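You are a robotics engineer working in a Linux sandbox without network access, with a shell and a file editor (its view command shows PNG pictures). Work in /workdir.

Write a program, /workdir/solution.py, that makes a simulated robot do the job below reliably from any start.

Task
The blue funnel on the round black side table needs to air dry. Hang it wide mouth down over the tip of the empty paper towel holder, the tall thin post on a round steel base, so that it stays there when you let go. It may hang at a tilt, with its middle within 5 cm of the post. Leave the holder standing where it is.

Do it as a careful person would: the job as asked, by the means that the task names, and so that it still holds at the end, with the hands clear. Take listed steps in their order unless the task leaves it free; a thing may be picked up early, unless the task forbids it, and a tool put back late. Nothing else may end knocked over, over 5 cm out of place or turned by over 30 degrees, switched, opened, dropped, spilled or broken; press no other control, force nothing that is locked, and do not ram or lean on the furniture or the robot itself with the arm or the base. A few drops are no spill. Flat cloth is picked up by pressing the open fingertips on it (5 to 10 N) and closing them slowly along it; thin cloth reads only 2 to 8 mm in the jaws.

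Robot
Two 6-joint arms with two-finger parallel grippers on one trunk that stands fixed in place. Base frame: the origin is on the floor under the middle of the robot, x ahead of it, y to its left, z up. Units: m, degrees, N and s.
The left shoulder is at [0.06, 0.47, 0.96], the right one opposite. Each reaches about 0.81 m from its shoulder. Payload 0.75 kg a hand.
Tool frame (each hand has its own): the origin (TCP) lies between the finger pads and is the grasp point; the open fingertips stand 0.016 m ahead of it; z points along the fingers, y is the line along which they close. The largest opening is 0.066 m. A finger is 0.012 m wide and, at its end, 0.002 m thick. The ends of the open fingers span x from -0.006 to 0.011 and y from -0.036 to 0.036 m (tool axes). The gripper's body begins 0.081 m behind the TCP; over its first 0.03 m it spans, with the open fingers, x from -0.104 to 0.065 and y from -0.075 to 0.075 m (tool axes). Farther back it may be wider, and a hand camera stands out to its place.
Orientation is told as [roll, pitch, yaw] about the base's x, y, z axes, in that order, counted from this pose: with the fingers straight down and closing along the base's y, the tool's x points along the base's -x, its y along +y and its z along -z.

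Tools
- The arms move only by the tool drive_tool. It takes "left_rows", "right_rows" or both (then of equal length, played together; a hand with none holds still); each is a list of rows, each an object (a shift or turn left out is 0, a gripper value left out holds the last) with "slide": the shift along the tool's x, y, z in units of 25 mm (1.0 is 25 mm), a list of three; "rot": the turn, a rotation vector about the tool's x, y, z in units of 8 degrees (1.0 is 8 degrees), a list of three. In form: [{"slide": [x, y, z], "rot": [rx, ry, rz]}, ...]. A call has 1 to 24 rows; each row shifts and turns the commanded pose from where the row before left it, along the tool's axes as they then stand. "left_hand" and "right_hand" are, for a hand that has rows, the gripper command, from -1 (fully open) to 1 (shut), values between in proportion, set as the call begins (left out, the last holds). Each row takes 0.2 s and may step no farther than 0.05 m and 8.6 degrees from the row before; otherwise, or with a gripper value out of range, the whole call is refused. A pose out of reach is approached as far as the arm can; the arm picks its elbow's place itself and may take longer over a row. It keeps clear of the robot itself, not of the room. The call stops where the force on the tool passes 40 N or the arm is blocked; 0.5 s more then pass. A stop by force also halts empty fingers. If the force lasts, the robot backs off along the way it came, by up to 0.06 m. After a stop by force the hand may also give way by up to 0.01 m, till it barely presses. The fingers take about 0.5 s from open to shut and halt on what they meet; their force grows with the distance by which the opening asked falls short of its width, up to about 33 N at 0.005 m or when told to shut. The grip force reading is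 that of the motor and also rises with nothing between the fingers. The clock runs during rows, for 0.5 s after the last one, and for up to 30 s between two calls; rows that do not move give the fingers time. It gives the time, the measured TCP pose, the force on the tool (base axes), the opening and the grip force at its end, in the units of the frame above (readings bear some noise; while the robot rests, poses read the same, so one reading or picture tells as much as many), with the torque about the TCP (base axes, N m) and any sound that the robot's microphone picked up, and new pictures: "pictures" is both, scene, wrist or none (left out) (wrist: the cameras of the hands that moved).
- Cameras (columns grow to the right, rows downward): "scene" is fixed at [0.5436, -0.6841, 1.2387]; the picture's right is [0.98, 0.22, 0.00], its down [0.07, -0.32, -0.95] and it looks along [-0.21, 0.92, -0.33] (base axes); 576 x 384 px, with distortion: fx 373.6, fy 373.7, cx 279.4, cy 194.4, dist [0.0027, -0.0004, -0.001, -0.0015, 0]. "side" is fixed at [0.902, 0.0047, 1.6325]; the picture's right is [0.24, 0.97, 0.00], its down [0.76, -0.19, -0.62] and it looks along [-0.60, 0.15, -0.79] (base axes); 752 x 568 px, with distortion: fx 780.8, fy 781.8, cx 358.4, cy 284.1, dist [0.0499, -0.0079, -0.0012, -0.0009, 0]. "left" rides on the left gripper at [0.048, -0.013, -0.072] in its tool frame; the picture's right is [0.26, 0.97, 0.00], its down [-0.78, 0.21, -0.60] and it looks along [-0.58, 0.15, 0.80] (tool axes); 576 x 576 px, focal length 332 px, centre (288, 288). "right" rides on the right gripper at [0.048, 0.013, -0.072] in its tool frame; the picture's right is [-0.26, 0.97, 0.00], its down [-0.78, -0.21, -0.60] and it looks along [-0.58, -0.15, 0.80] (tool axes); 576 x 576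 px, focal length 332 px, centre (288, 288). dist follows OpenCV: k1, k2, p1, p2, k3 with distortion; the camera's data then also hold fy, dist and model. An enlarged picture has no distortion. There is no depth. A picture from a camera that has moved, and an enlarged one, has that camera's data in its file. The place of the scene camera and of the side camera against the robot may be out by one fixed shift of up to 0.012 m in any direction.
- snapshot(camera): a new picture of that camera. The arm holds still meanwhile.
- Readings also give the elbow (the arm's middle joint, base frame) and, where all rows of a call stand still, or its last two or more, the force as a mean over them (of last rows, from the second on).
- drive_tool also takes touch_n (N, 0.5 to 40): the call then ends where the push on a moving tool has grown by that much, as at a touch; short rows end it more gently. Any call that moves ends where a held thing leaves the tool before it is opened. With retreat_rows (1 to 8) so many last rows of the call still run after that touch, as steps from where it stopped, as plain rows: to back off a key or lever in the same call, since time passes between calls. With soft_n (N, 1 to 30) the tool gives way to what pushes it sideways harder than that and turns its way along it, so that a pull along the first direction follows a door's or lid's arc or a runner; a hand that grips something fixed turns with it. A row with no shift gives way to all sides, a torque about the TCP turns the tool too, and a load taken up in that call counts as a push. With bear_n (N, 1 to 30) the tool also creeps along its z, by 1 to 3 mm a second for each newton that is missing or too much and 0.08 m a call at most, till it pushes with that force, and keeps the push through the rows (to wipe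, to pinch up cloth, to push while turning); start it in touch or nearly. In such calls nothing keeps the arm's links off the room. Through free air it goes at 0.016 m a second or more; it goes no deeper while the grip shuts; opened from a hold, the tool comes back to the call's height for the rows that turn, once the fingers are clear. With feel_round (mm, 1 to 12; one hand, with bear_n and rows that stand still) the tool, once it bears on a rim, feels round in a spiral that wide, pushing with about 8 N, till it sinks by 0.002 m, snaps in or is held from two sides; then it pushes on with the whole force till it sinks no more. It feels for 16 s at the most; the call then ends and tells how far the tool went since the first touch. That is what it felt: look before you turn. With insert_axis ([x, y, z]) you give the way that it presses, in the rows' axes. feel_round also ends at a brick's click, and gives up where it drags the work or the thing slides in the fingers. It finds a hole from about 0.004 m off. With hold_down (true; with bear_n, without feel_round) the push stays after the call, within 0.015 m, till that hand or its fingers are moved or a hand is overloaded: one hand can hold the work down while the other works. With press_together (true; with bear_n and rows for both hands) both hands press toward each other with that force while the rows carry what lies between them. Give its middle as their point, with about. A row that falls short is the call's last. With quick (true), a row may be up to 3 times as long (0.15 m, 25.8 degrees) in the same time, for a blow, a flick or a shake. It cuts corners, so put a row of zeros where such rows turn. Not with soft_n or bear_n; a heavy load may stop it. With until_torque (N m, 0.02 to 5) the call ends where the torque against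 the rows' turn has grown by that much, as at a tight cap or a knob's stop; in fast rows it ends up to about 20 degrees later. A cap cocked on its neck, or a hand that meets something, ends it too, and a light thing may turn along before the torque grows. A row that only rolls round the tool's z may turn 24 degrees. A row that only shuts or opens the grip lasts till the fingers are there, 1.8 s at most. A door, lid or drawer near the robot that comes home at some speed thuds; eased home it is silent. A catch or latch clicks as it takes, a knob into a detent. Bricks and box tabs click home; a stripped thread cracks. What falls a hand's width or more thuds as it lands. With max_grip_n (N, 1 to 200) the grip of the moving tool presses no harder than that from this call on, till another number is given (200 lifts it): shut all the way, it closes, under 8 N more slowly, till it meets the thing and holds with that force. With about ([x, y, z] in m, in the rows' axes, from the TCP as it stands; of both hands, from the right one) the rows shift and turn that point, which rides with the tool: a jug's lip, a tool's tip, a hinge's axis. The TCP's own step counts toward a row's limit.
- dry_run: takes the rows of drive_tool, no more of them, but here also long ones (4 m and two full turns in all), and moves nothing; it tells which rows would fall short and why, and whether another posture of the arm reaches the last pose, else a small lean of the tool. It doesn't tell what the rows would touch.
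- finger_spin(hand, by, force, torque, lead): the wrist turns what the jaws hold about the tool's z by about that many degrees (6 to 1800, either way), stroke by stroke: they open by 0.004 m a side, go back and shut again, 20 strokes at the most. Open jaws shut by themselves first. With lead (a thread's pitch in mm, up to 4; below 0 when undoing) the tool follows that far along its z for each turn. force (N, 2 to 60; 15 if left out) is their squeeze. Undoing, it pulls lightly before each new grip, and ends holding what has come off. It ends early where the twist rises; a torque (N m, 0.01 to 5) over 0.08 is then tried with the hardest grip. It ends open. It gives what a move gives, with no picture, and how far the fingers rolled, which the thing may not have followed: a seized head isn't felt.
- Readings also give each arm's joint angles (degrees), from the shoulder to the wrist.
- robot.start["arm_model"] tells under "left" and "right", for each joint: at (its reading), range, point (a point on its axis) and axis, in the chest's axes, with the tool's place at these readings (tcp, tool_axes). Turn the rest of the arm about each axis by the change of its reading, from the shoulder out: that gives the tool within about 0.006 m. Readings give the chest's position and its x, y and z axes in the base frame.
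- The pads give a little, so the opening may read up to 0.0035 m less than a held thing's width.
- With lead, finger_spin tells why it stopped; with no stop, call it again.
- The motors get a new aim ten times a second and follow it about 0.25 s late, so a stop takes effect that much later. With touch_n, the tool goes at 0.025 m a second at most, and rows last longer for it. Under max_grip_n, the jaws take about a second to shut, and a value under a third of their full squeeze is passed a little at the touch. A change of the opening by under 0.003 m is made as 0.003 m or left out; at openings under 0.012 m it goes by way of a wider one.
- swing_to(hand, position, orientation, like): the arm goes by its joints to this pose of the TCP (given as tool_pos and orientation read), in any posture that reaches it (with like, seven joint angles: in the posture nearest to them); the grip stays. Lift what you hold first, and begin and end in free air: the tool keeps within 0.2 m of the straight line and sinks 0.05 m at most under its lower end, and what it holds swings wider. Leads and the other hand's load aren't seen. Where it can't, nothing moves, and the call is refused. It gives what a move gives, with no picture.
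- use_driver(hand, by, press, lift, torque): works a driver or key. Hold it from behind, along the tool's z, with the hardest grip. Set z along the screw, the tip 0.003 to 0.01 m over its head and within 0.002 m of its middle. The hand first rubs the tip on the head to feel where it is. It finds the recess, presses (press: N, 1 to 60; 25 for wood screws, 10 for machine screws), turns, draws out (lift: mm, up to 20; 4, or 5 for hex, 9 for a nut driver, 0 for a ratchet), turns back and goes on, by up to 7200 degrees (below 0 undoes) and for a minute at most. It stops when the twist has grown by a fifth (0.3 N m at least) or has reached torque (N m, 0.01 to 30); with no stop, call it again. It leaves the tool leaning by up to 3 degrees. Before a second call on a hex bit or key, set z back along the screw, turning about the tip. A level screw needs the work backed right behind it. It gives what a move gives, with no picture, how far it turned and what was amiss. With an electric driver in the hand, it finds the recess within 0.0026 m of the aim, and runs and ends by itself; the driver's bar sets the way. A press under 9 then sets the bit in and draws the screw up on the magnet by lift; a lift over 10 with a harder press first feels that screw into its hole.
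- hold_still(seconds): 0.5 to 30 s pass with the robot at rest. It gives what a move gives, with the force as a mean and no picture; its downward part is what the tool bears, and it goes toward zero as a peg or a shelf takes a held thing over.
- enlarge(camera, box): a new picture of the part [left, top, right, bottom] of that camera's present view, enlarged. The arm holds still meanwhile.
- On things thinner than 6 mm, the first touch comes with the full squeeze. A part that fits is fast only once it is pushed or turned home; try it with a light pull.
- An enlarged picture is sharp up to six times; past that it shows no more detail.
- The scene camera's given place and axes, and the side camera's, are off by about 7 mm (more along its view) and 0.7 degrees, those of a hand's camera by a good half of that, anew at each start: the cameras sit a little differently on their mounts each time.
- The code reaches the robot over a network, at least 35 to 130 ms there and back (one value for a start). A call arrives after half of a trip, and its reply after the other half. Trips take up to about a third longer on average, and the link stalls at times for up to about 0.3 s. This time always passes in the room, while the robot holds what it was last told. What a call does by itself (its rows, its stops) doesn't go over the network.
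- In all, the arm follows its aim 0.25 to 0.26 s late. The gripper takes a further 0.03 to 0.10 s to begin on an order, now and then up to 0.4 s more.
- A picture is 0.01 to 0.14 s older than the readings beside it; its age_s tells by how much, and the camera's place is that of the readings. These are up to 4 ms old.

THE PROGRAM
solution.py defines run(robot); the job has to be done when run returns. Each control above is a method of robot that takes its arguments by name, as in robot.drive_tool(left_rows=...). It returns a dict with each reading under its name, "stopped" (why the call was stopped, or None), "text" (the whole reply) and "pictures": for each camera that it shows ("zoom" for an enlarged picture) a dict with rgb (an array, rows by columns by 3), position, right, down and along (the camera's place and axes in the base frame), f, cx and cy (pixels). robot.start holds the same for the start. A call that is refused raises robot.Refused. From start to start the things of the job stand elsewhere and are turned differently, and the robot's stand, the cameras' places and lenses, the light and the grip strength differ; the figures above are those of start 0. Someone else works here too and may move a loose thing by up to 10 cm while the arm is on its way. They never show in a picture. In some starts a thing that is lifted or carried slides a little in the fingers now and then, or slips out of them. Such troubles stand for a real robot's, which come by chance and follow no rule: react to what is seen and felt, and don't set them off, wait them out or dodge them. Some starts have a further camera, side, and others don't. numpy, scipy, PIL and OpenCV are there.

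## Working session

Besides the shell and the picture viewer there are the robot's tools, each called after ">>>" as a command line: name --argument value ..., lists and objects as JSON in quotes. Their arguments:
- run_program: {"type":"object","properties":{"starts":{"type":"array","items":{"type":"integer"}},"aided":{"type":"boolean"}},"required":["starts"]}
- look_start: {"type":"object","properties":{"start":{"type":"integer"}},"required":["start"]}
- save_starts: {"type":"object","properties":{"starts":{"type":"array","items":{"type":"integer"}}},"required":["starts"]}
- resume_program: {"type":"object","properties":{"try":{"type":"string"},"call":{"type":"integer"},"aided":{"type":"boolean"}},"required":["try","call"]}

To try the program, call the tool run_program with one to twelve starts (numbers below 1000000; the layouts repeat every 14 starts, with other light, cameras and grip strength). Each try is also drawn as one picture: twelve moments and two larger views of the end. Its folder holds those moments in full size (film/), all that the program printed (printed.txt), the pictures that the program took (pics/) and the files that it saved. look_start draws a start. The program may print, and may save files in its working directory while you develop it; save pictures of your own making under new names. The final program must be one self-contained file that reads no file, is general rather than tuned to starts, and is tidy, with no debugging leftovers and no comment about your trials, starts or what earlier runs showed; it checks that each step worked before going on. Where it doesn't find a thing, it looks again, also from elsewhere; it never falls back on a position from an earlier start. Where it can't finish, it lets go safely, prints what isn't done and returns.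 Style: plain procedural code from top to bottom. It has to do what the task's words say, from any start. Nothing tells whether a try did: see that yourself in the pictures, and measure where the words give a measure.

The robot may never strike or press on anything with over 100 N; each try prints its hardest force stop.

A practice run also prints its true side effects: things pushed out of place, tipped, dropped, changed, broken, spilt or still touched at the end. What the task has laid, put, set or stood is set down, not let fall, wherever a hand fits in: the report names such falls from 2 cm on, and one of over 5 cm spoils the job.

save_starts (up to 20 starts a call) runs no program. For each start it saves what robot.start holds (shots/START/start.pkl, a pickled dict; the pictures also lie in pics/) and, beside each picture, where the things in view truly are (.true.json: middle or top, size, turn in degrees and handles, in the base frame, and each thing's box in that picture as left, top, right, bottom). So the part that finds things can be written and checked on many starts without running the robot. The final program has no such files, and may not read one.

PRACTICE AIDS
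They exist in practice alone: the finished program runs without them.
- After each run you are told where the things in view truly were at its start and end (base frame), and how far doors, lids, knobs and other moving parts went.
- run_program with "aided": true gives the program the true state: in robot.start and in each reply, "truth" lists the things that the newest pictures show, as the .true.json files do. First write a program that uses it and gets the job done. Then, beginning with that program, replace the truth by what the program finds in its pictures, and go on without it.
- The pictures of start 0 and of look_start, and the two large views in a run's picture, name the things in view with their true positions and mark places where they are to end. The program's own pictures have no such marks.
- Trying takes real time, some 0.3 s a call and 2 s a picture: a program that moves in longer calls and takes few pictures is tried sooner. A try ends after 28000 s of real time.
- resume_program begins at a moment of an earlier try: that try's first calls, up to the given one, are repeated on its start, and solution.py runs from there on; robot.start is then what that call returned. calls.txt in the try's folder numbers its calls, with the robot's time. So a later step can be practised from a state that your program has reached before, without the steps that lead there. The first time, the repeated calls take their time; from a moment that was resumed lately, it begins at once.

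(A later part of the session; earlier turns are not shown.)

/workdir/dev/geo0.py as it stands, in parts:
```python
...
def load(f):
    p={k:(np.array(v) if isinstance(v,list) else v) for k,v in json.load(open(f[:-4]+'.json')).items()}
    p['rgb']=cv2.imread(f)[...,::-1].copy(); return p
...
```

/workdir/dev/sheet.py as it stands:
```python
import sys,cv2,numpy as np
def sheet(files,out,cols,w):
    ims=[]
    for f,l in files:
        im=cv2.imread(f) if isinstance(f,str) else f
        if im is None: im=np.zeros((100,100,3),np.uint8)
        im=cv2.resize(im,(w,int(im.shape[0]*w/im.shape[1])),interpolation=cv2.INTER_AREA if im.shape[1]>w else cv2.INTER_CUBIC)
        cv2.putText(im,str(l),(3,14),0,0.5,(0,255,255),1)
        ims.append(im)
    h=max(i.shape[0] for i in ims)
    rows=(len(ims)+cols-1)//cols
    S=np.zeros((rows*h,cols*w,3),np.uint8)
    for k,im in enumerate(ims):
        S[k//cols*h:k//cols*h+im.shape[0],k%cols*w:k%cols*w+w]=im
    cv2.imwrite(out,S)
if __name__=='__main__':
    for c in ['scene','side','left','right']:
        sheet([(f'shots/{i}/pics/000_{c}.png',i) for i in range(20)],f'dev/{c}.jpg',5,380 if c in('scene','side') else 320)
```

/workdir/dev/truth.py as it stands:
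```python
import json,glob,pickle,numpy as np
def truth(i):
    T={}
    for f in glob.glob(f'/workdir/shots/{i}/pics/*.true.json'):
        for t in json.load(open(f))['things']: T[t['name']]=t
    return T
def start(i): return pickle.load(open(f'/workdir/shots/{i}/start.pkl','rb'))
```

>>> run_program --starts '[0]' --aided true

```text
start 0: the program ran to its end; ended at 40 s after 34 calls; force stops 0; side effects: none; picture: runs/004_start0/film.png
truly, at the start (base frame, m): funnel middle [0.357, -0.023, 0.662], turned -159.0 degrees; paper towel holder middle [0.625, 0.167, 0.776], turned -107.0 degrees
truly, at the end (base frame, m): funnel middle [0.621, 0.158, 0.956], turned -131.0 degrees; paper towel holder middle [0.625, 0.167, 0.776], turned -107.0 degrees
z': [0.6, 0.953]}]
left err mm [-2.  -0.6 -6. ] deg [ 0.2  0.4 -0.1] None [27.8, 25.1, 0.0, 64.8, 0.3, 35.3, 0.0] [-21.2, 11.1, -9.1] 0.0 29.8
left err mm [-0.5 -1.1  0. ] deg [ 0.1 -0.  -0. ] None [27.8, 25.7, 0.0, 63.8, 0.3, 35.6, -0.1] [-20.9, 10.4, -8.3] 0.0 29.8
left err mm [ 0.9 -1.2 -0.1] deg [ 0.   0.  -0.1] None [27.5, 25.7, 0.0, 63.8, 0.8, 35.6, -0.7] [-5.8, 2.0, -0.9] 0.0 30.0
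left err mm [ 0.9 -0.7 -2.3] deg [0.1 0.2 0. ] None [27.2, 25.7, 0.0, 64.1, 1.4, 35.6, -1.4] [10.5, -5.8, 7.1] 0.0 29.7
left err mm [ 1.6  1.1 -7.1] deg [0.4 0.7 0. ] None [27.2, 25.7, 0.0, 65.0, 1.3, 35.4, -1.4] [15.8, -7.3, 6.2] 0.0 29.7
left err mm [ 2.3  0.6 -4.9] deg [0.3 0.3 0. ] None [27.2, 25.7, 0.0, 65.7, 1.0, 35.2, -1.2] [20.4, -9.5, 5.6] 0.0 29.9
left err mm [-1.6  0.5  0.2] deg [0. 0. 0.] None [27.6, 25.7, 0.0, 65.7, 0.5, 35.2, -0.5] [3.4, -0.3, -2.3] 0.0 29.5
left err mm [-0.9  0.4  1.1] deg [-0.  -0.1 -0. ] None [27.9, 25.7, 0.0, 65.6, 0.0, 35.2, 0.0] [-9.6, 6.1, -8.4] 0.0 29.7
{'name': 'funnel', 'centre': [0.569, 0.197, 1.047], 'size': [0.135, 0.115, 0.125], 'yaw': -131.0, 'tilt': 2, 'foot_top_z': [0.982, 1.112]}
left err mm [ 0.5  0.8 15.1] deg [-0.5 -1.  -0. ] None [28.9, 41.4, 0.0, 46.3, -1.3, 37.7, 1.5] [-26.3, 15.9, -8.5] 0.0 29.3
left err mm [ 0.5 -0.4  6.9] deg [-0.2 -0.4  0.1] None [29.0, 42.2, 0.0, 51.9, -1.9, 32.0, 2.3] [5.4, -2.8, 6.0] 0.0 30.3
[{'name': 'funnel', 'centre': [0.619, 0.159, 0.971], 'size': [0.135, 0.115, 0.125], 'yaw': -131.0, 'tilt': 2, 'foot_top_z': [0.906, 1.036]}, {'name': 'paper towel holder', 'centre': [0.625, 0.167, 0.776], 'size': [0.146, 0.146, 0.353], 'yaw': -107.0, 'tilt': 0, 'foot_top_z': [0.6, 0.953]}]
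left err mm [ 0.  -0.6 -2.1] deg [ 0.  -0.1 -0.1] None [29.1, 42.2, 0.0, 52.1, -1.9, 31.7, 2.3] [5.9, -2.8, 7.4] 0.066 0.0
[{'name': 'funnel', 'centre': [0.621, 0.158, 0.956], 'size': [0.135, 0.115, 0.125], 'yaw': -131.0, 'tilt': 9, 'foot_top_z': [0.884, 1.027]}, {'name': 'paper towel holder', 'centre': [0.625, 0.167, 0.776], 'size': [0.146, 0.146, 0.353], 'yaw': -107.0, 'tilt': 0, 'foot_top_z': [0.6, 0.953]}]
left err mm [  2.4  -1.4 -22.8] deg [ 0.8  1.7 -0.1] None [29.1, 23.6, 0.0, 75.7, -1.9, 28.7, 2.5] [20.0, -10.0, 3.5] 0.066 0.1
[{'name': 'funnel', 'centre': [0.621, 0.158, 0.956], 'size': [0.135, 0.115, 0.125], 'yaw': -131.0, 'tilt': 9, 'foot_top_z': [0.884, 1.027]}, {'name': 'paper towel holder', 'centre': [0.625, 0.167, 0.776], 'size': [0.146, 0.146, 0.353], 'yaw': -107.0, 'tilt': 0, 'foot_top_z': [0.6, 0.953]}]
```

```bash
cd /workdir; cut -c1-200 runs/004_start0/printed.txt | head -20;  python3 -c "
import sys,glob; sys.path.insert(0,'dev')
from sheet import *
fs=sorted(glob.glob('runs/004_start0/pics/*left.png')+glob.glob('runs/004_start0/pics/*right.png'))[2:]
sheet([(f,f[-14:]) for f in fs],'dev/a.jpg',6,320)"
```

```text
right err mm [-1.3 -0.7  6.1] deg [ 0.6 -0.3 -0.1] None [48.4, 28.8, 0.0, 59.8, 0.2, 75.9, 0.0] [-6.5, -5.8, -0.3] 0.066 0.0
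[ 0.4249 -0.0583  1.0076]
[ 0.4249 -0.0583  1.0075]
[ 0.425  -0.0583  1.0074]
right err mm [  5.3   4.5 -10.1] deg [-1.   0.9 -0. ] None [48.3, 10.1, 0.0, 81.5, 0.1, 74.8, -0.2] [11.7, 12.0, 2.8] 0.066 0.0
left err mm [1.3 0.6 7.4] deg [-0.2 -0.4  0.4] None [57.9, 10.3, 0.0, 89.2, -0.4, 60.1, 0.5] [2.4, -2.8, 6.0] 0.066 0.1
left err mm [-0.7 -3.1 -1.5] deg [-0.   0.2 -0.3] None [58.1, 39.7, 0.0, 125.0, -0.5, -39.5, 0.4] [0.2, -3.3, 6.3] 0.066 0.0
left err mm [-2.6  4.2 -0.7] deg [ 0.1  0.2 -0.4] None [57.8, 50.1, 0.0, 110.2, -1.0, -35.0, 0.4] [-6.9, 9.0, 7.3] 0.066 0.0
left err mm [ 1.9  1.5 -0.7] deg [0.1 0.  0.1] None [57.7, 55.1, 0.0, 98.4, -0.1, -28.4, 0.0] [-6.9, 11.8, 8.6] 0.066 0.0
left err mm [ 1.2 -1.5 -1.2] deg [0.1 0.  0.2] None [58.0, 55.4, 0.0, 97.9, 0.5, -28.1, -0.4] [-5.6, 12.0, 8.0] 0.066 0.1
left err mm [ 1.1 -1.6 -1.3] deg [0.1 0.  0.2] None [58.0, 55.4, 0.0, 97.9, 0.5, -28.1, -0.4] [2.1, -2.0, 1.9] 0.066 0.1
left err mm [-1.5  0.4 -3.2] deg [ 0.3 -0.1 -0.3] None [58.0, 55.4, 0.0, 98.4, -0.2, -28.6, -0.2] [5.5, -10.1, 0.5] 0.0 29.7
[{'name': 'funnel', 'centre': [0.333, 0.039, 0.663], 'size': [0.135, 0.115, 0.125], 'yaw': -159.0, 'tilt': 0, 'foot_top_z': [0.6, 0.725]}, {'name': 'paper towel holder', 'centre': [0.625, 0.167, 0.776
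left err mm [ -4.4   3.2 -13.5] deg [ 0.8  0.7 -0.4] None [58.0, 48.2, 0.0, 102.4, -0.9, -24.5, 0.8] [5.5, -10.5, -11.3] 0.0 30.1
left err mm [-1.3  4.5 -6.8] deg [0.4 0.5 0.2] None [57.8, 10.2, 0.0, 84.6, -0.1, 30.9, 0.3] [-0.6, 0.3, -8.5] 0.0 29.4
[{'name': 'funnel', 'centre': [0.325, 0.04, 1.07], 'size': [0.135, 0.115, 0.125], 'yaw': -161.0, 'tilt': 2, 'foot_top_z': [1.006, 1.135]}, {'name': 'paper towel holder', 'centre': [0.625, 0.167, 0.776
right err mm [-4.3 -3.6 12.2] deg [ 0.6 -0.4  0.1] None [48.5, 25.3, 0.0, 72.4, 0.2, 56.6, -0.1] [-11.3, -13.0, -1.8] 0.066 0.1
left err mm [-3.3  1.  17.4] deg [-2.  -0.7 -0.1] None [27.9, 22.9, 0.0, 63.8, 2.0, 36.8, -0.7] [-19.7, 9.7, -9.2] 0.0 29.4
left err mm [3.7 2.4 5.3] deg [-0.4 -0.2  0.5] None [27.8, 24.6, 0.0, 64.7, 0.3, 35.4, 0.0] [4.4, -1.3, 7.5] 0.0 29.5
[{'name': 'funnel', 'centre': [0.569, 0.197, 1.064], 'size': [0.135, 0.115, 0.125], 'yaw': -131.0, 'tilt': 2, 'foot_top_z': [0.998, 1.129]}, {'name': 'paper towel holder', 'centre': [0.625, 0.167, 0.7
```

View /workdir/dev/a.jpg

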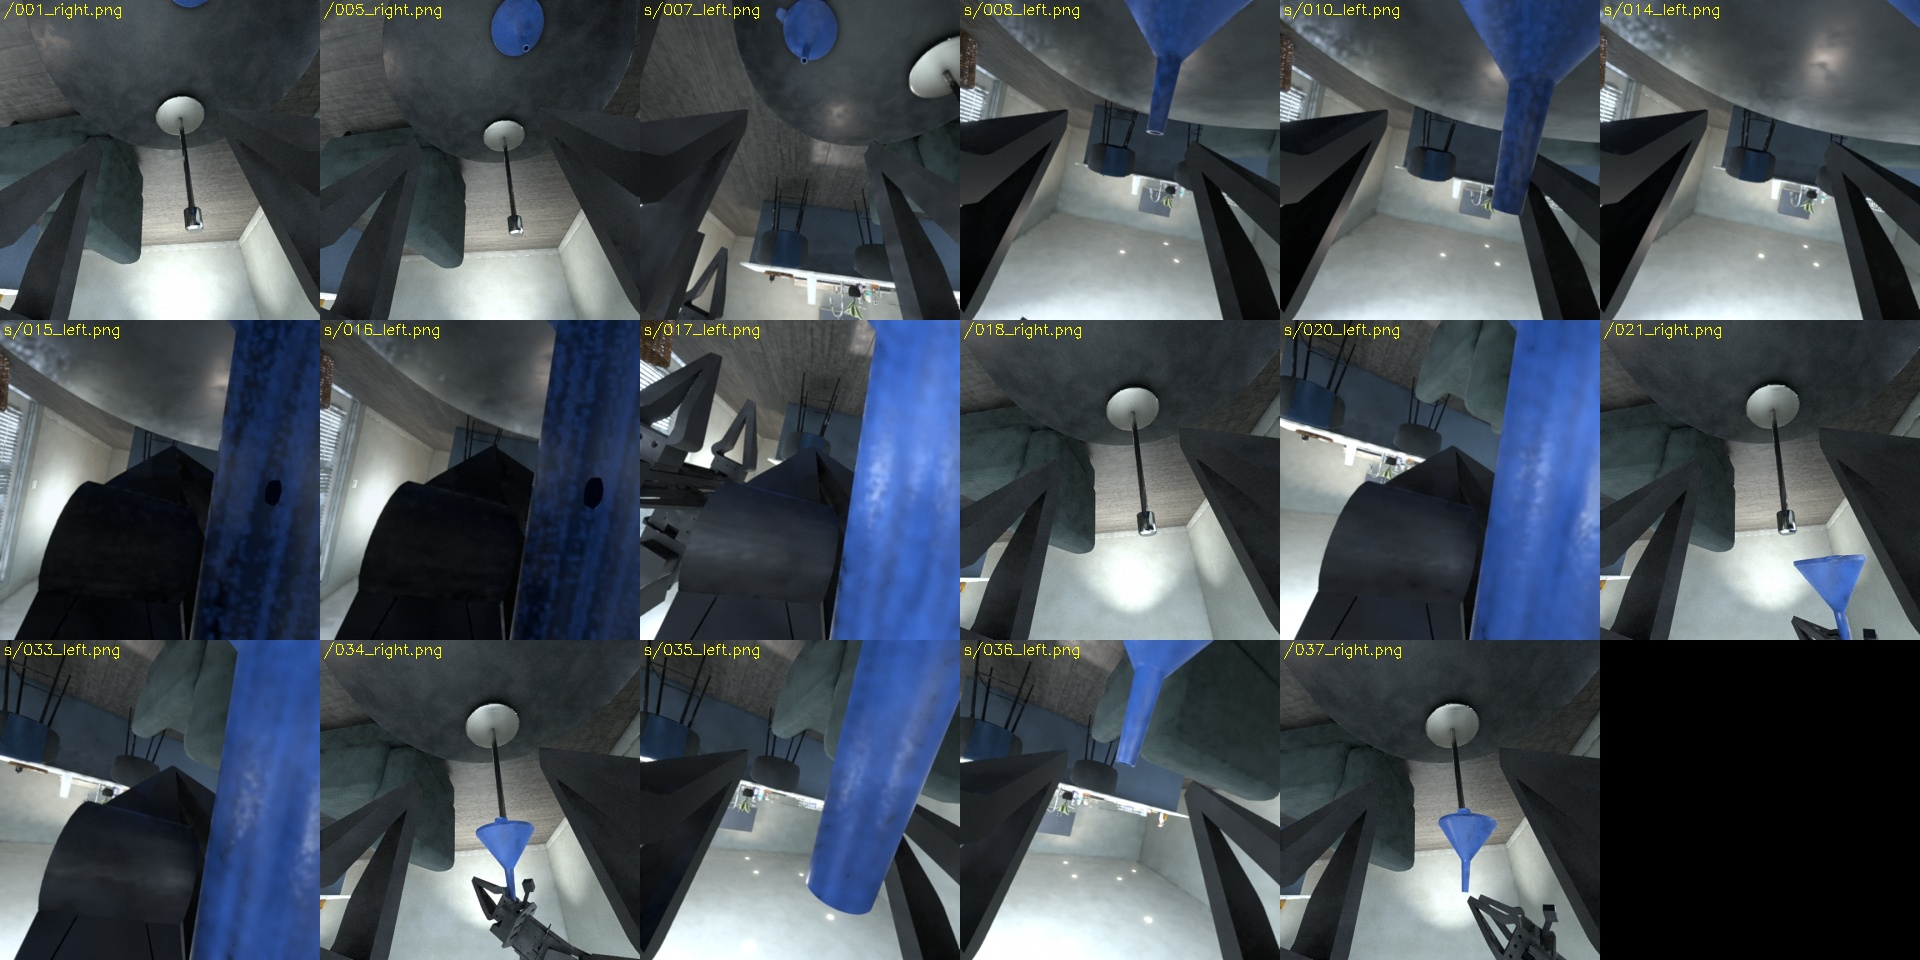

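View /workdir/runs/004_start0/film.png

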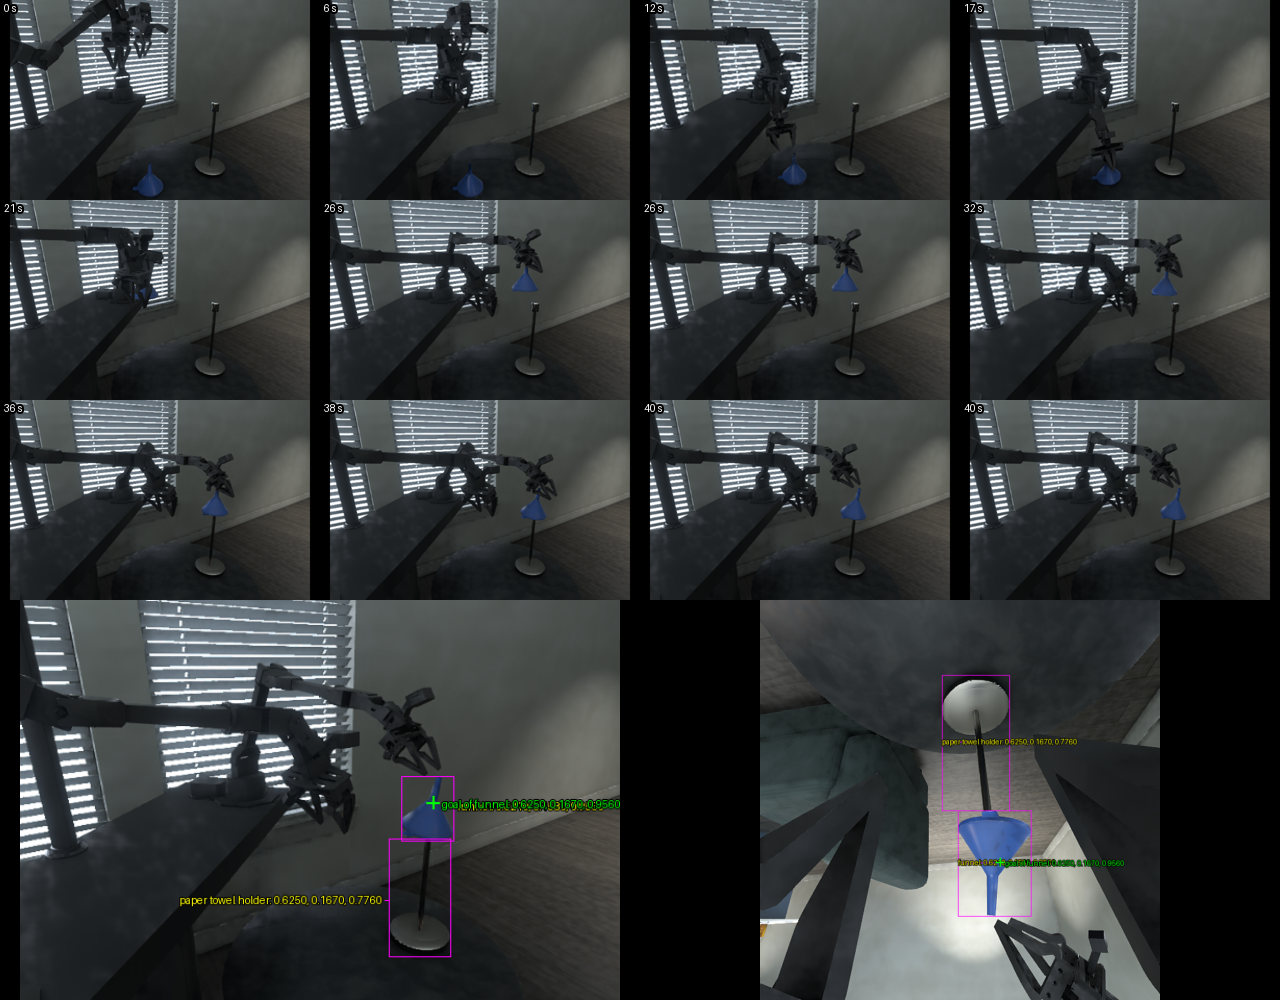

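```bash
cd /workdir; cat > dev/geo2.py <<'E'
import sys; sys.path.insert(0,'dev')
from truth import *
from sheet import sheet
import cv2
def proj(p,X):
    d=X-p['position']; z=d@p['along']; x=(d@p['right'])/z; y=(d@p['down'])/z
    k=p.get('dist',np.zeros(5)); r2=x*x+y*y; s=1+k[0]*r2+k[1]*r2*r2
    return np.stack([p['cx']+p['f']*x*s,p['cy']+p['f']*y*s],-1)
def ray(p,u,v):
    d=p['along']+(u-p['cx'])/p['f']*p['right']+(v-p['cy'])/p['f']*p['down']; return d/np.linalg.norm(d)
def tri(obs):
    A=0;b=0
    for p,u,v in obs:
        d=ray(p,u,v); M=np.eye(3)-np.outer(d,d); A=A+M; b=b+M@p['position']
    return np.linalg.solve(A,b)
P=start(0)['pictures']
print(tri([(P['side'],639,158),(P['scene'],260,183)]),tri([(P['side'],629,189),(P['scene'],260,197)]))
ims=[]
for i,c in [(2,'scene'),(8,'side'),(12,'side'),(13,'scene'),(9,'side'),(3,'side')]:
    p=start(i)['pictures'][c]; im=(255*(p['rgb'][...,::-1]/255)**.5).astype(np.uint8).copy()
    x1,x0,y1,z1,z0=.18,-.18,.58,.83,.79
    for z in (z0,z1):
        for a,b in [((x1,-y1),(x1,y1)),((x1,y1),(x0,y1)),((x1,-y1),(x0,-y1))]:
            for q in proj(p,np.linspace([*a,z],[*b,z],40)): cv2.circle(im,tuple(int(v) for v in q),1,(0,0,255),-1)
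    ims.append((im,i))
sheet(ims,'dev/a.jpg',3,560)
E
python3 dev/geo2.py
cat > solution.py <<'E'
import numpy as np
def run(robot):
    print(robot.start['left_tool_pos'])
    for x in (.12,.16,.2,.22,.24,.26,.28):
        p=np.array(robot.start['left_tool_pos'])
        d=np.array([x,.15,p[2]])-p
        rows=[{'slide':[-d[0]/.025,d[1]/.025,0]}]+[{'slide':[0,0,.8]}]*23
        print(x,robot.dry_run(left_rows=rows)['text'][:330])
    robot.enlarge(camera='side',box=[0,0,200,150])
    robot.enlarge(camera='scene',box=[130,0,330,150])
E
```

```text
[0.16678626 0.62033204 0.82515552] [0.16817387 0.62039918 0.76632161]
```

>>> run_program --starts '[7]' --aided true

```text
start 7: the program ran to its end; ended at 1 s after 9 calls; force stops 0; side effects: none; picture: runs/005_start7/film.png
truly, at the start (base frame, m): funnel middle [0.311, 0.21, 0.662], turned 93.0 degrees; paper towel holder middle [0.487, -0.056, 0.776], turned -151.0 degrees
truly, at the end (base frame, m): funnel middle [0.311, 0.21, 0.662], turned 93.0 degrees; paper towel holder middle [0.487, -0.056, 0.776], turned -151.0 degrees
[0.2999, 0.1884, 1.1511]
0.12 left hand would fall short: row 17, 18, 19, 20, 21, 22, 23, 24 (row 17: the arm would meet the robot's body; short by 0.017 m and 0.0 degrees; no clear posture reaches the last pose from here)
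0.16 left hand would fall short: row 17, 18, 19, 20, 21, 22, 23, 24 (row 17: the arm would meet the robot's body; short by 0.016 m and 0.0 degrees; no clear posture reaches the last pose from here)
0.2 left hand would fall short: row 20, 21, 22, 23, 24 (row 20: the arm would meet the robot's body; short by 0.019 m and 0.0 degrees; no clear posture reaches the last pose from here; it does with the tool turned by [0.0, 30.0, 0.0] degrees about the base axes)
0.22 left hand would fall short: row 21, 22, 23, 24 (row 21: the arm would meet the robot's body; short by 0.009 m and 0.0 degrees; no clear posture reaches the last pose from here; it does with the tool turned by [0.0, 15.0, 0.0] degrees about the base axes)
0.24 left hand would fall short: row 22, 23, 24 (row 22: the arm would meet the robot's body; short by 0.019 m and 0.0 degrees; no clear posture reaches the last pose from here; it does with the tool turned by [-11.0, 11.0, 0.0] degrees about the base axes)
0.26 every row is in reach
0.28 every row is in reach
```

View /workdir/dev/a.jpg

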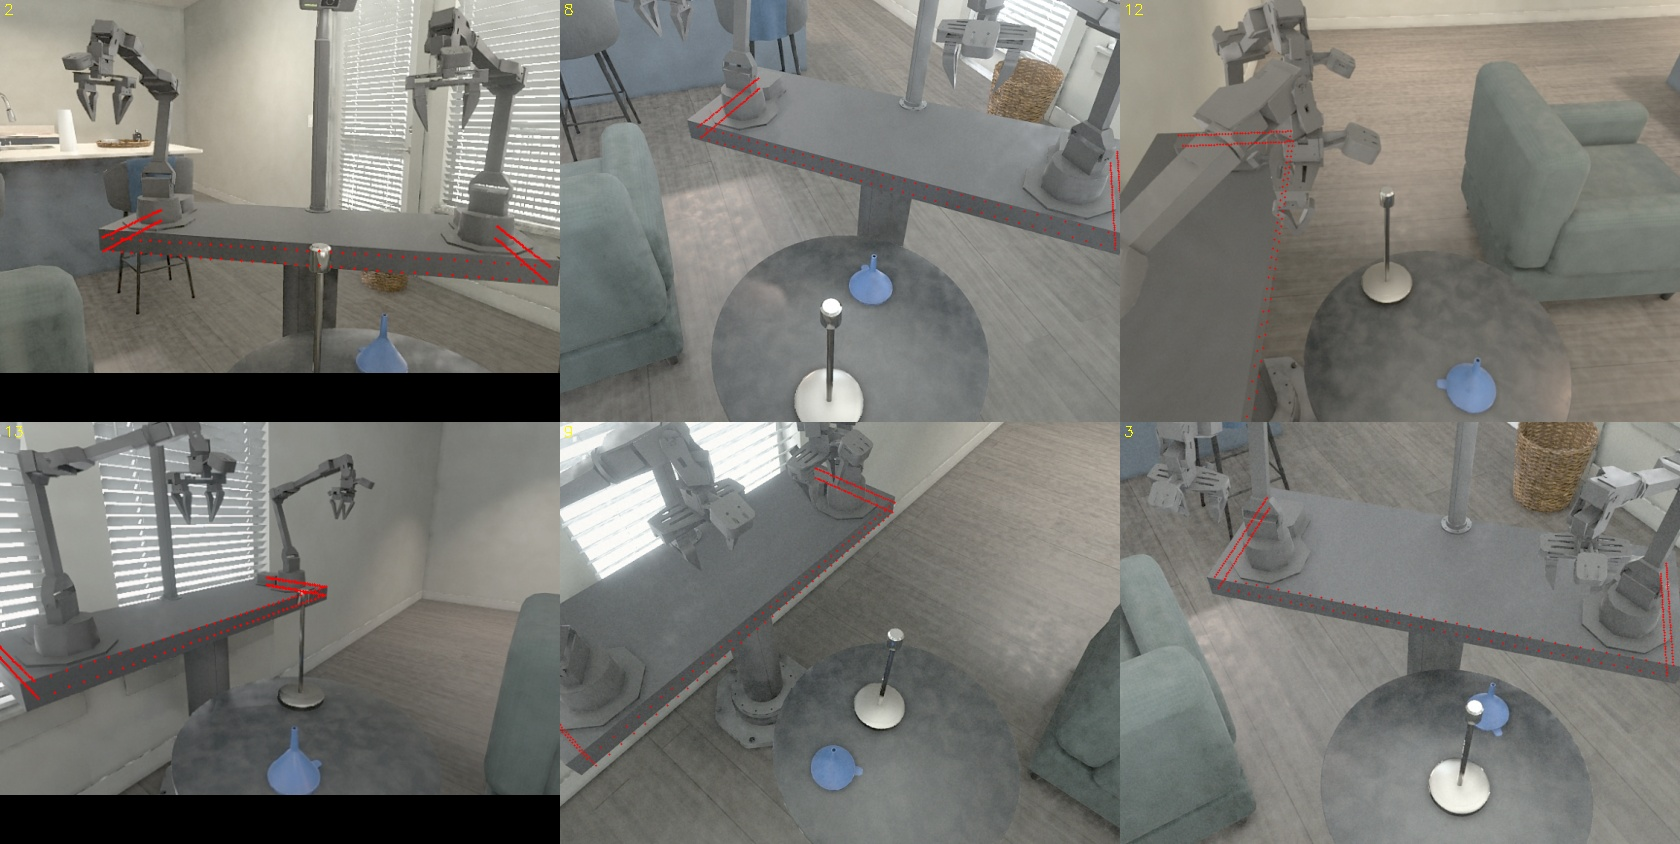

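```bash
cd /workdir; cat > dev/p0_head.py <<'E'
"""Hang the blue funnel, wide mouth down, over the tip of the paper towel holder.

One hand takes the funnel by its spout, guided by its own camera. The camera of
the other hand watches funnel and post together and guides the funnel on.
Places are in the base frame, in metres. A pose of a hand is (point, axes); a
pose of a thing is (middle of its foot, unit vector along its axis).
"""
import cv2
import numpy as np
from scipy.spatial.transform import Rotation

UP = np.array([0.0, 0.0, 1.0])
HANDS = ("left", "right")
OTHER = {"left": "right", "right": "left"}
SIDE = {"left": 1.0, "right": -1.0}

# The things, as (radius, height) along their profiles.
FUNNEL = np.array([[0, 0], [.0575, 0], [.0575, .0056], [.0084, .0714], [.0063, .125], [0, .125]])
HOLDER = np.array([[0, 0], [.073, 0], [.073, .015], [.007, .020], [.007, .313], [.0177, .313],
                   [.0177, .349], [.014, .353], [0, .353]])
POST = HOLDER[-1, 1]
GRIP = 0.100        # height of the grip on the spout above the funnel's mouth
SEAT = 0.060        # depth to which the post's tip enters a hanging funnel

# The robot: links, joint ranges, the plank it stands on, and balls (x, y, z, radius) round a hand.
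SHOULDER = {hand: np.array([0.06, 0.47 * SIDE[hand], 0.96]) for hand in HANDS}
UPPER_ARM, FOREARM, HAND_LENGTH = 0.306, 0.300, 0.200
CRANK = np.radians(11.3)
PLANK = np.array([[-0.3, -0.62, 0.77], [0.17, 0.62, 0.83]])
CAMERA = np.array([0.048, 0.0, -0.072])
HAND_BALLS = np.array([[.002, .03, .006, .010], [.002, -.03, .006, .010],
                       [0, .04, -.05, .022], [0, -.04, -.05, .022], [.048, 0, -.08, .022],
                       [.03, .05, -.105, .032], [.03, -.05, -.105, .032], [-.02, .05, -.105, .032],
                       [-.02, -.05, -.105, .032], [-.08, 0, -.10, .03], [-.05, 0, -.135, .04],
                       [0, 0, -.15, .045]])


class Trouble(Exception):
    """A step did not work out."""


def unit(v):
    return v / np.linalg.norm(v, axis=-1, keepdims=True)


def level(v):
    return v * [1, 1, 0]


def angle(a, b):
    return np.degrees(np.arccos(np.clip(unit(a) @ unit(b), -1, 1)))


def turn(vector):
    return Rotation.from_rotvec(vector).as_matrix()


def turn_onto(a, b):
    """The shortest rotation that takes direction a to direction b."""
    return Rotation.align_vectors([b], [a])[0].as_matrix()


def across(axis, hint):
    """The unit vector square to axis that lies nearest to hint."""
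    return unit(hint - (hint @ axis) * axis + 1e-7 * np.cross(axis, [0.3, 0.8, 0.5]))


def tip_of(holder):
    return holder[0] + POST * holder[1]

E
cat > dev/p2_plan.py <<'E'

# ---------------------------------------------------------------- planning
# Joints are in radians: waist, upper arm and forearm (both from the vertical), roll, bend, spin.

def spin_z(a):
    c, s, o = np.cos(a), np.sin(a), np.zeros_like(a)
    return np.stack([c, -s, o, s, c, o, o, o, o + 1], -1).reshape(np.shape(a) + (3, 3))


def spin_y(a):
    c, s, o = np.cos(a), np.sin(a), np.zeros_like(a)
    return np.stack([c, o, s, o, o + 1, o, -s, o, c], -1).reshape(np.shape(a) + (3, 3))


def forward(hand, q):
    """Tool point, tool axes, elbow and wrist for one or many sets of joints."""
    waist = spin_z(q[..., 0])
    fore = waist @ spin_y(q[..., 2])
    elbow = SHOULDER[hand] + UPPER_ARM * (waist @ spin_y(q[..., 1]))[..., 2]
    wrist = elbow + FOREARM * fore[..., 2]
    axes = fore @ spin_z(q[..., 3]) @ spin_y(q[..., 4]) @ spin_z(q[..., 5])
    return wrist + HAND_LENGTH * axes[..., 2], axes, elbow, wrist


def spare_range(q):
    """How many degrees the joints keep from the nearest end of their useful ranges."""
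    q = np.degrees(q)
    shoulder = q[..., 1] - np.degrees(CRANK)
    elbow = q[..., 2] - shoulder
    return np.min([70 - shoulder, shoulder + 60, (elbow - 24) / 2, 170 - elbow, 170 - abs(q[..., 3]),
                   126 - q[..., 4], q[..., 4] + 105, 173 - abs(q[..., 5]), 130 - abs(q[..., 0])], 0)


def inverse(hand, pose, near=None):
    """Joints for a pose, with the wrist posture nearest to the joints near; None if out of reach."""
    point, axes = pose
    v = point - HAND_LENGTH * axes[:, 2] - SHOULDER[hand]
    d = np.linalg.norm(v)
    if not 0.05 < d < UPPER_ARM + FOREARM:
        return None
    lean = np.arctan2(np.hypot(v[0], v[1]), v[2])
    waist = np.arctan2(v[1], v[0])
    upper = lean - np.arccos((UPPER_ARM ** 2 + d * d - FOREARM ** 2) / (2 * UPPER_ARM * d))
    fore = lean + np.arccos((FOREARM ** 2 + d * d - UPPER_ARM ** 2) / (2 * FOREARM * d))
    m = (spin_z(waist) @ spin_y(fore)).T @ axes
    best = None
    for sign in (1, -1):
        roll = np.arctan2(sign * m[1, 2], sign * m[0, 2])
        bend = sign * np.arccos(np.clip(m[2, 2], -1, 1))
        rest = (spin_z(roll) @ spin_y(bend)).T @ m
        q = np.array([waist, upper, fore, roll, bend, np.arctan2(rest[1, 0], rest[0, 0])])
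        cost = abs(roll) if near is None else abs(q - near)[3:].sum() + abs(roll) / 2
        if spare_range(q) > 0 and (best is None or cost < best[0]):
            best = cost, q
    return None if best is None else best[1]


def balls(hand, q, load=None):
    """Middles and radii of balls that cover the arm and the funnel that it holds (load, tool axes)."""
    point, axes, elbow, wrist = forward(hand, np.atleast_2d(q))
    cover = HAND_BALLS
    if load is not None:
        u = across(load[1], UP)
        a = np.arange(8)[:, None] * np.pi / 4
        rim = load[0] + 0.008 * load[1] + 0.066 * (np.cos(a) * u + np.sin(a) * np.cross(load[1], u))
        cover = np.vstack([cover, np.c_[rim, np.full(8, 0.012)], [*(load[0] + 0.04 * load[1]), 0.04]])
    on_hand = point[:, None] + cover[:, :3] @ axes.transpose(0, 2, 1)
    on_arm = wrist[:, None] + np.linspace(0, 1, 7)[:, None] * (elbow - wrist)[:, None]
    return np.concatenate([on_hand, on_arm], 1), np.r_[cover[:, 3], np.full(7, 0.036)]


def gaps(hand, q, room, load=None):
    """Per set of joints, the free gaps to holder, robot, table and loose funnel."""
    p, r = balls(hand, q, load)
    far = np.full(len(p), 1.0)
    own = np.linalg.norm(p - np.clip(p, *PLANK), axis=-1)
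    own = np.minimum(own, np.hypot(p[..., 0] + 0.05, p[..., 1]) - 0.09)
    own = np.minimum(own, np.linalg.norm(p - SHOULDER[hand], axis=-1) - 0.09)
    if room.get("arm") is not None:
        centres, radii = room["arm"]
        own = np.minimum(own, (np.linalg.norm(p[:, :, None] - centres[0], axis=-1) - radii).min(-1) - 0.02)
    holder = table = funnel = far
    if room.get("holder") is not None:
        d = p - room["holder"][0]
        out, high = np.hypot(d[..., 0], d[..., 1]), d[..., 2]
        post = np.hypot(out, np.maximum(high - POST + 0.018, 0)) - 0.018
        holder = (post - r).min(1)
        base = np.hypot(np.maximum(out - 0.073, 0), np.maximum(high - 0.02, 0))
        table = (np.minimum(high, base) - r).min(1)
    if room.get("funnel") is not None and load is None:
        middle = room["funnel"][0] + 0.045 * room["funnel"][1]
        funnel = (np.linalg.norm(p - middle, axis=-1) - r - 0.08).min(1)
    return np.stack([holder, (own - r).min(1), table, funnel], -1)


def joint_line(a, b):
    return np.linspace(a, b, 2 + int(np.degrees(abs(b - a).max()) / 3))


def route(hand, start, goal, room, load=None):
    """A list of joint sets from start to goal with safe gaps all along, or None."""
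    safe = np.array([0.07, 0.035, 0.05, 0.04])
    ends = gaps(hand, np.array([start, goal]), room, load)

    def shortfall(way):
        q = np.vstack([joint_line(a, b) for a, b in zip(way, way[1:])])
        points = forward(hand, q)[0]
        # Near an end that is itself tight, the gap only has to grow on the way out of it.
        away = np.linalg.norm(points[:, None] - points[[0, -1]], axis=-1)
        need = np.minimum(safe, (ends - 0.003 + 0.15 * away[..., None]).min(1))
        return np.maximum(need - gaps(hand, q, room, load), 0).max(0).sum()

    if shortfall([start, goal]) == 0:
        return [start, goal]
    low, high = sorted((start, goal), key=lambda q: forward(hand, q)[0][2])
    point, axes = forward(hand, low)[:2]
    top = max(forward(hand, high)[0][2] + 0.02, 1.10)
    best = 0.02, None
    for reach in (0, 0.06, 0.12, 0.18):
        for a in np.arange(8 if reach else 1) * np.pi / 4:
            aside = point + reach * np.array([np.cos(a), np.sin(a), 0])
            column = [low]
            for z in (point[2] + 0.02, (point[2] + top) / 2, top):
                heading = spin_z(np.arctan2(*(aside - SHOULDER[hand])[1::-1])
                                 - np.arctan2(*(point - SHOULDER[hand])[1::-1]))
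                q = inverse(hand, (level(aside) + z * UP, heading @ axes), column[-1])
                column += [] if q is None else [q]
            for count in range(2, len(column) + 1):
                way = column[:count] + [high]
                way = way if low is start else way[::-1]
                lack = shortfall(way)
                if lack == 0:
                    return way
                if lack < best[0]:
                    best = lack, way
    return best[1]


def gaze(target, back, distance, sideways, offset):
    """The hand pose whose camera sees target from direction back, offset degrees beside the tool's z."""
    y = across(back, sideways)
    axes = np.column_stack([np.cross(y, -back), y, -back]) @ spin_y(np.radians(offset))
    return target + distance * back - axes @ CAMERA, axes


def grip_pose(funnel, heading, slant):
    """The hand on the spout, pointing along heading and slant degrees off the funnel's axis."""
    foot, axis = funnel
    z = np.sin(np.radians(slant)) * across(axis, heading) - np.cos(np.radians(slant)) * axis
    x = across(z, -axis)
    return foot + GRIP * axis, np.column_stack([x, np.cross(z, x), z])


def standoff_pose(funnel, grip):
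    """Where the hand halts before a grip, with the whole funnel in its view."""
    back = unit(0.5 * UP - grip[1][:, 2])
    return gaze(funnel[0] + 0.04 * funnel[1], back, 0.24, grip[1][:, 1], 18)


def in_hand(funnel, pose):
    return pose[1].T @ (funnel[0] - pose[0]), pose[1].T @ funnel[1]


def carrying_pose(hand, load, foot, swerve=0):
    """The hand pose that holds the funnel upright at foot, pointing swerve degrees off the arm."""
    out = spin_z(np.radians(swerve)) @ unit(level(foot - SHOULDER[hand]))
    ahead = across(load[1], UP)
    axes = np.column_stack([out, np.cross(UP, out), UP]) @ np.array([ahead, np.cross(load[1], ahead), load[1]])
    return foot - axes @ load[0], axes


def grip_options(funnel, room, place):
    """Ways (hand, heading, slant) to take the funnel and hold it upright at place, the best first."""
    options = []
    for hand in HANDS:
        out = across(funnel[1], unit(level(funnel[0] - SHOULDER[hand])) if funnel[1][2] > 0.7 else -UP)
        for slant in range(15, 95, 5):
            grip = grip_pose(funnel, out, slant)
            over = inverse(hand, carrying_pose(hand, in_hand(funnel, grip), place))
            if over is None:
                continue
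            for swerve in (0, 15, -15, 30, -30, 45, -45, 60, -60, 80, -80):
                heading = turn(np.radians(swerve) * funnel[1]) @ out
                grip = grip_pose(funnel, heading, slant)
                q = inverse(hand, grip)
                if q is None:
                    continue
                before = inverse(hand, standoff_pose(funnel, grip), q)
                lifted = inverse(hand, (grip[0] + 0.05 * UP, grip[1]), q)
                if before is None or lifted is None:
                    continue
                holder, own, table, _ = gaps(hand, np.array([q, before, lifted]), room).min(0)
                spare = spare_range(np.array([q, before, lifted, over])).min()
                if holder < 0.02 or own < 0.012 or table < -0.012 or spare < 1:
                    continue
                cost = (max(0.09 - holder, 0) * 60 + max(0.05 - own, 0) * 80 + max(0.005 - table, 0) * 100
                        + max(8 - spare, 0) * 0.4 + abs(swerve) / 30 + abs(slant - 50) / 40
                        + (np.degrees(abs(q[4])) < 15) * abs(swerve) / 15)
                options.append((cost, hand, heading, slant))
    return [option[1:] for option in sorted(options, key=lambda option: option[0])]

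E
cat > dev/t_plan.py <<'E'
import sys,time; sys.path.insert(0,'dev')
from truth import *
exec(open('dev/p0_head.py').read()+open('dev/p2_plan.py').read())
def jq(s,h):
    a=np.radians(s[h+'_joint angles']); m=-SIDE[h]
    return np.array([m*a[0],a[1]+CRANK,a[1]+a[3],m*a[4],a[5],m*a[6]])
def things(i):
    T=truth(i); f=np.array(T['funnel']['centre']); y=np.radians(T['funnel']['yaw']); f-=.01*np.array([np.cos(y),np.sin(y),0]); f[2]=.6
    h=np.array(T['paper towel holder']['centre']); h[2]=.6
    return (f,UP),(h,UP)
def plan(i,f,h,v=True):
    s=start(i); room={'holder':h,'funnel':f}; place=tip_of(h)+.035*UP
    t=time.time(); o=grip_options(f,room,place)
    for n,(hand,hd,sl) in enumerate(o[:8]):
        g=grip_pose(f,hd,sl); q=inverse(hand,g); b=inverse(hand,standoff_pose(f,g),q); l=inverse(hand,(g[0]+.05*UP,g[1]),q)
        ld=in_hand(f,g); ov=inverse(hand,carrying_pose(hand,ld,place),l)
        r1=route(hand,jq(s,hand),b,room); r2=route(hand,l,ov,room,ld)
        if r1 and r2:
            if v: print(i,len(o),n,hand,sl,round(angle(hd,level(f[0]-SHOULDER[hand]))),len(r1),len(r2),gaps(hand,q,room).round(3)[0][:3],np.degrees(q).round(),spare_range(np.array([q,ov])).round(),round(time.time()-t,2))
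            return True
    if v: print(i,'none',len(o))
    return False
if __name__=='__main__':
    s=start(0)
    for h in HANDS: print(forward(h,jq(s,h))[0]-s[h+'_tool_pos'])
    for i in range(14): plan(i,*things(i))
    for i in range(14):
        f,h=things(i); bad=[]
        for a in range(0,360,45):
            g=(f[0]+.09*np.array([np.cos(np.radians(a)),np.sin(np.radians(a)),0]),UP)
            if np.linalg.norm(g[0]-h[0])>.135 and not plan(i,g,h,False): bad.append((a,g[0][:2].round(2).tolist()))
        print(i,bad)
E
python3 dev/t_plan.py
```

```text
[ 3.12439238e-05 -4.03906125e-04 -4.93044219e-04]
[ 0.0004466   0.00049402 -0.00070265]
0 52 0 left 50 0 2 5 [0.222 0.072 0.085] [-58.  65. 151.   0. -21.  -0.] [16. 18.] 0.1
1 57 0 left 50 0 2 5 [0.147 0.084 0.085] [-60.  70. 142.   0. -12.  -0.] [11. 28.] 0.09
2 53 0 left 50 45 2 5 [0.211 0.067 0.085] [-24.  57. 174.  72. -48.  -7.] [24. 20.] 0.12
3 37 0 left 70 60 4 5 [0.126 0.049 0.06 ] [-22.  69. 178.  94. -70.  -2.] [12. 43.] 0.16
4 64 0 left 50 0 2 5 [0.2   0.079 0.085] [-41.  57. 172.   0. -42.  -0.] [24.  8.] 0.09
5 40 0 right 55 0 2 5 [0.169 0.074 0.085] [ 59.  70. 147.  -0. -22.   0.] [11.  8.] 0.1
6 137 0 right 50 0 2 5 [0.145 0.076 0.085] [ 39.  57. 174.  -0. -44.  -0.] [24. 33.] 0.17
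7 37 0 left 50 45 2 5 [0.263 0.062 0.085] [-24.  57. 175.  72. -48.  -6.] [24.  9.] 0.11
8 19 0 left 70 15 2 5 [0.269 0.087 0.06 ] [-43.  70. 173.  25. -64.  -3.] [12.  9.] 0.05
9 67 0 right 50 0 2 5 [0.162 0.18  0.085] [ 27.  63. 155.  -0. -25.   0.] [19.  9.] 0.08
10 80 0 left 55 0 2 5 [0.206 0.104 0.085] [-33.  60. 173.   0. -48.  -0.] [21.  9.] 0.09
11 18 0 right 65 0 2 5 [0.19  0.18  0.068] [ 30.  74. 149.  -0. -34.   0.] [7. 9.] 0.05
12 27 0 right 55 0 2 5 [0.261 0.18  0.085] [ 24.  71. 146.  -0. -21.   0.] [11.  9.] 0.09
13 83 0 right 50 0 2 5 [0.218 0.18  0.085] [ 22.  65. 150.  -0. -20.   0.] [16. 23.] 0.13
0 []
1 []
2 [(225, [0.25, 0.14])]
3 [(135, [0.19, 0.25]), (180, [0.16, 0.19]), (225, [0.19, 0.12])]
4 []
5 []
6 []
7 []
8 []
9 []
10 []
11 [(0, [0.7, -0.16]), (45, [0.67, -0.1])]
12 [(0, [0.72, -0.22]), (45, [0.69, -0.15])]
13 []
```

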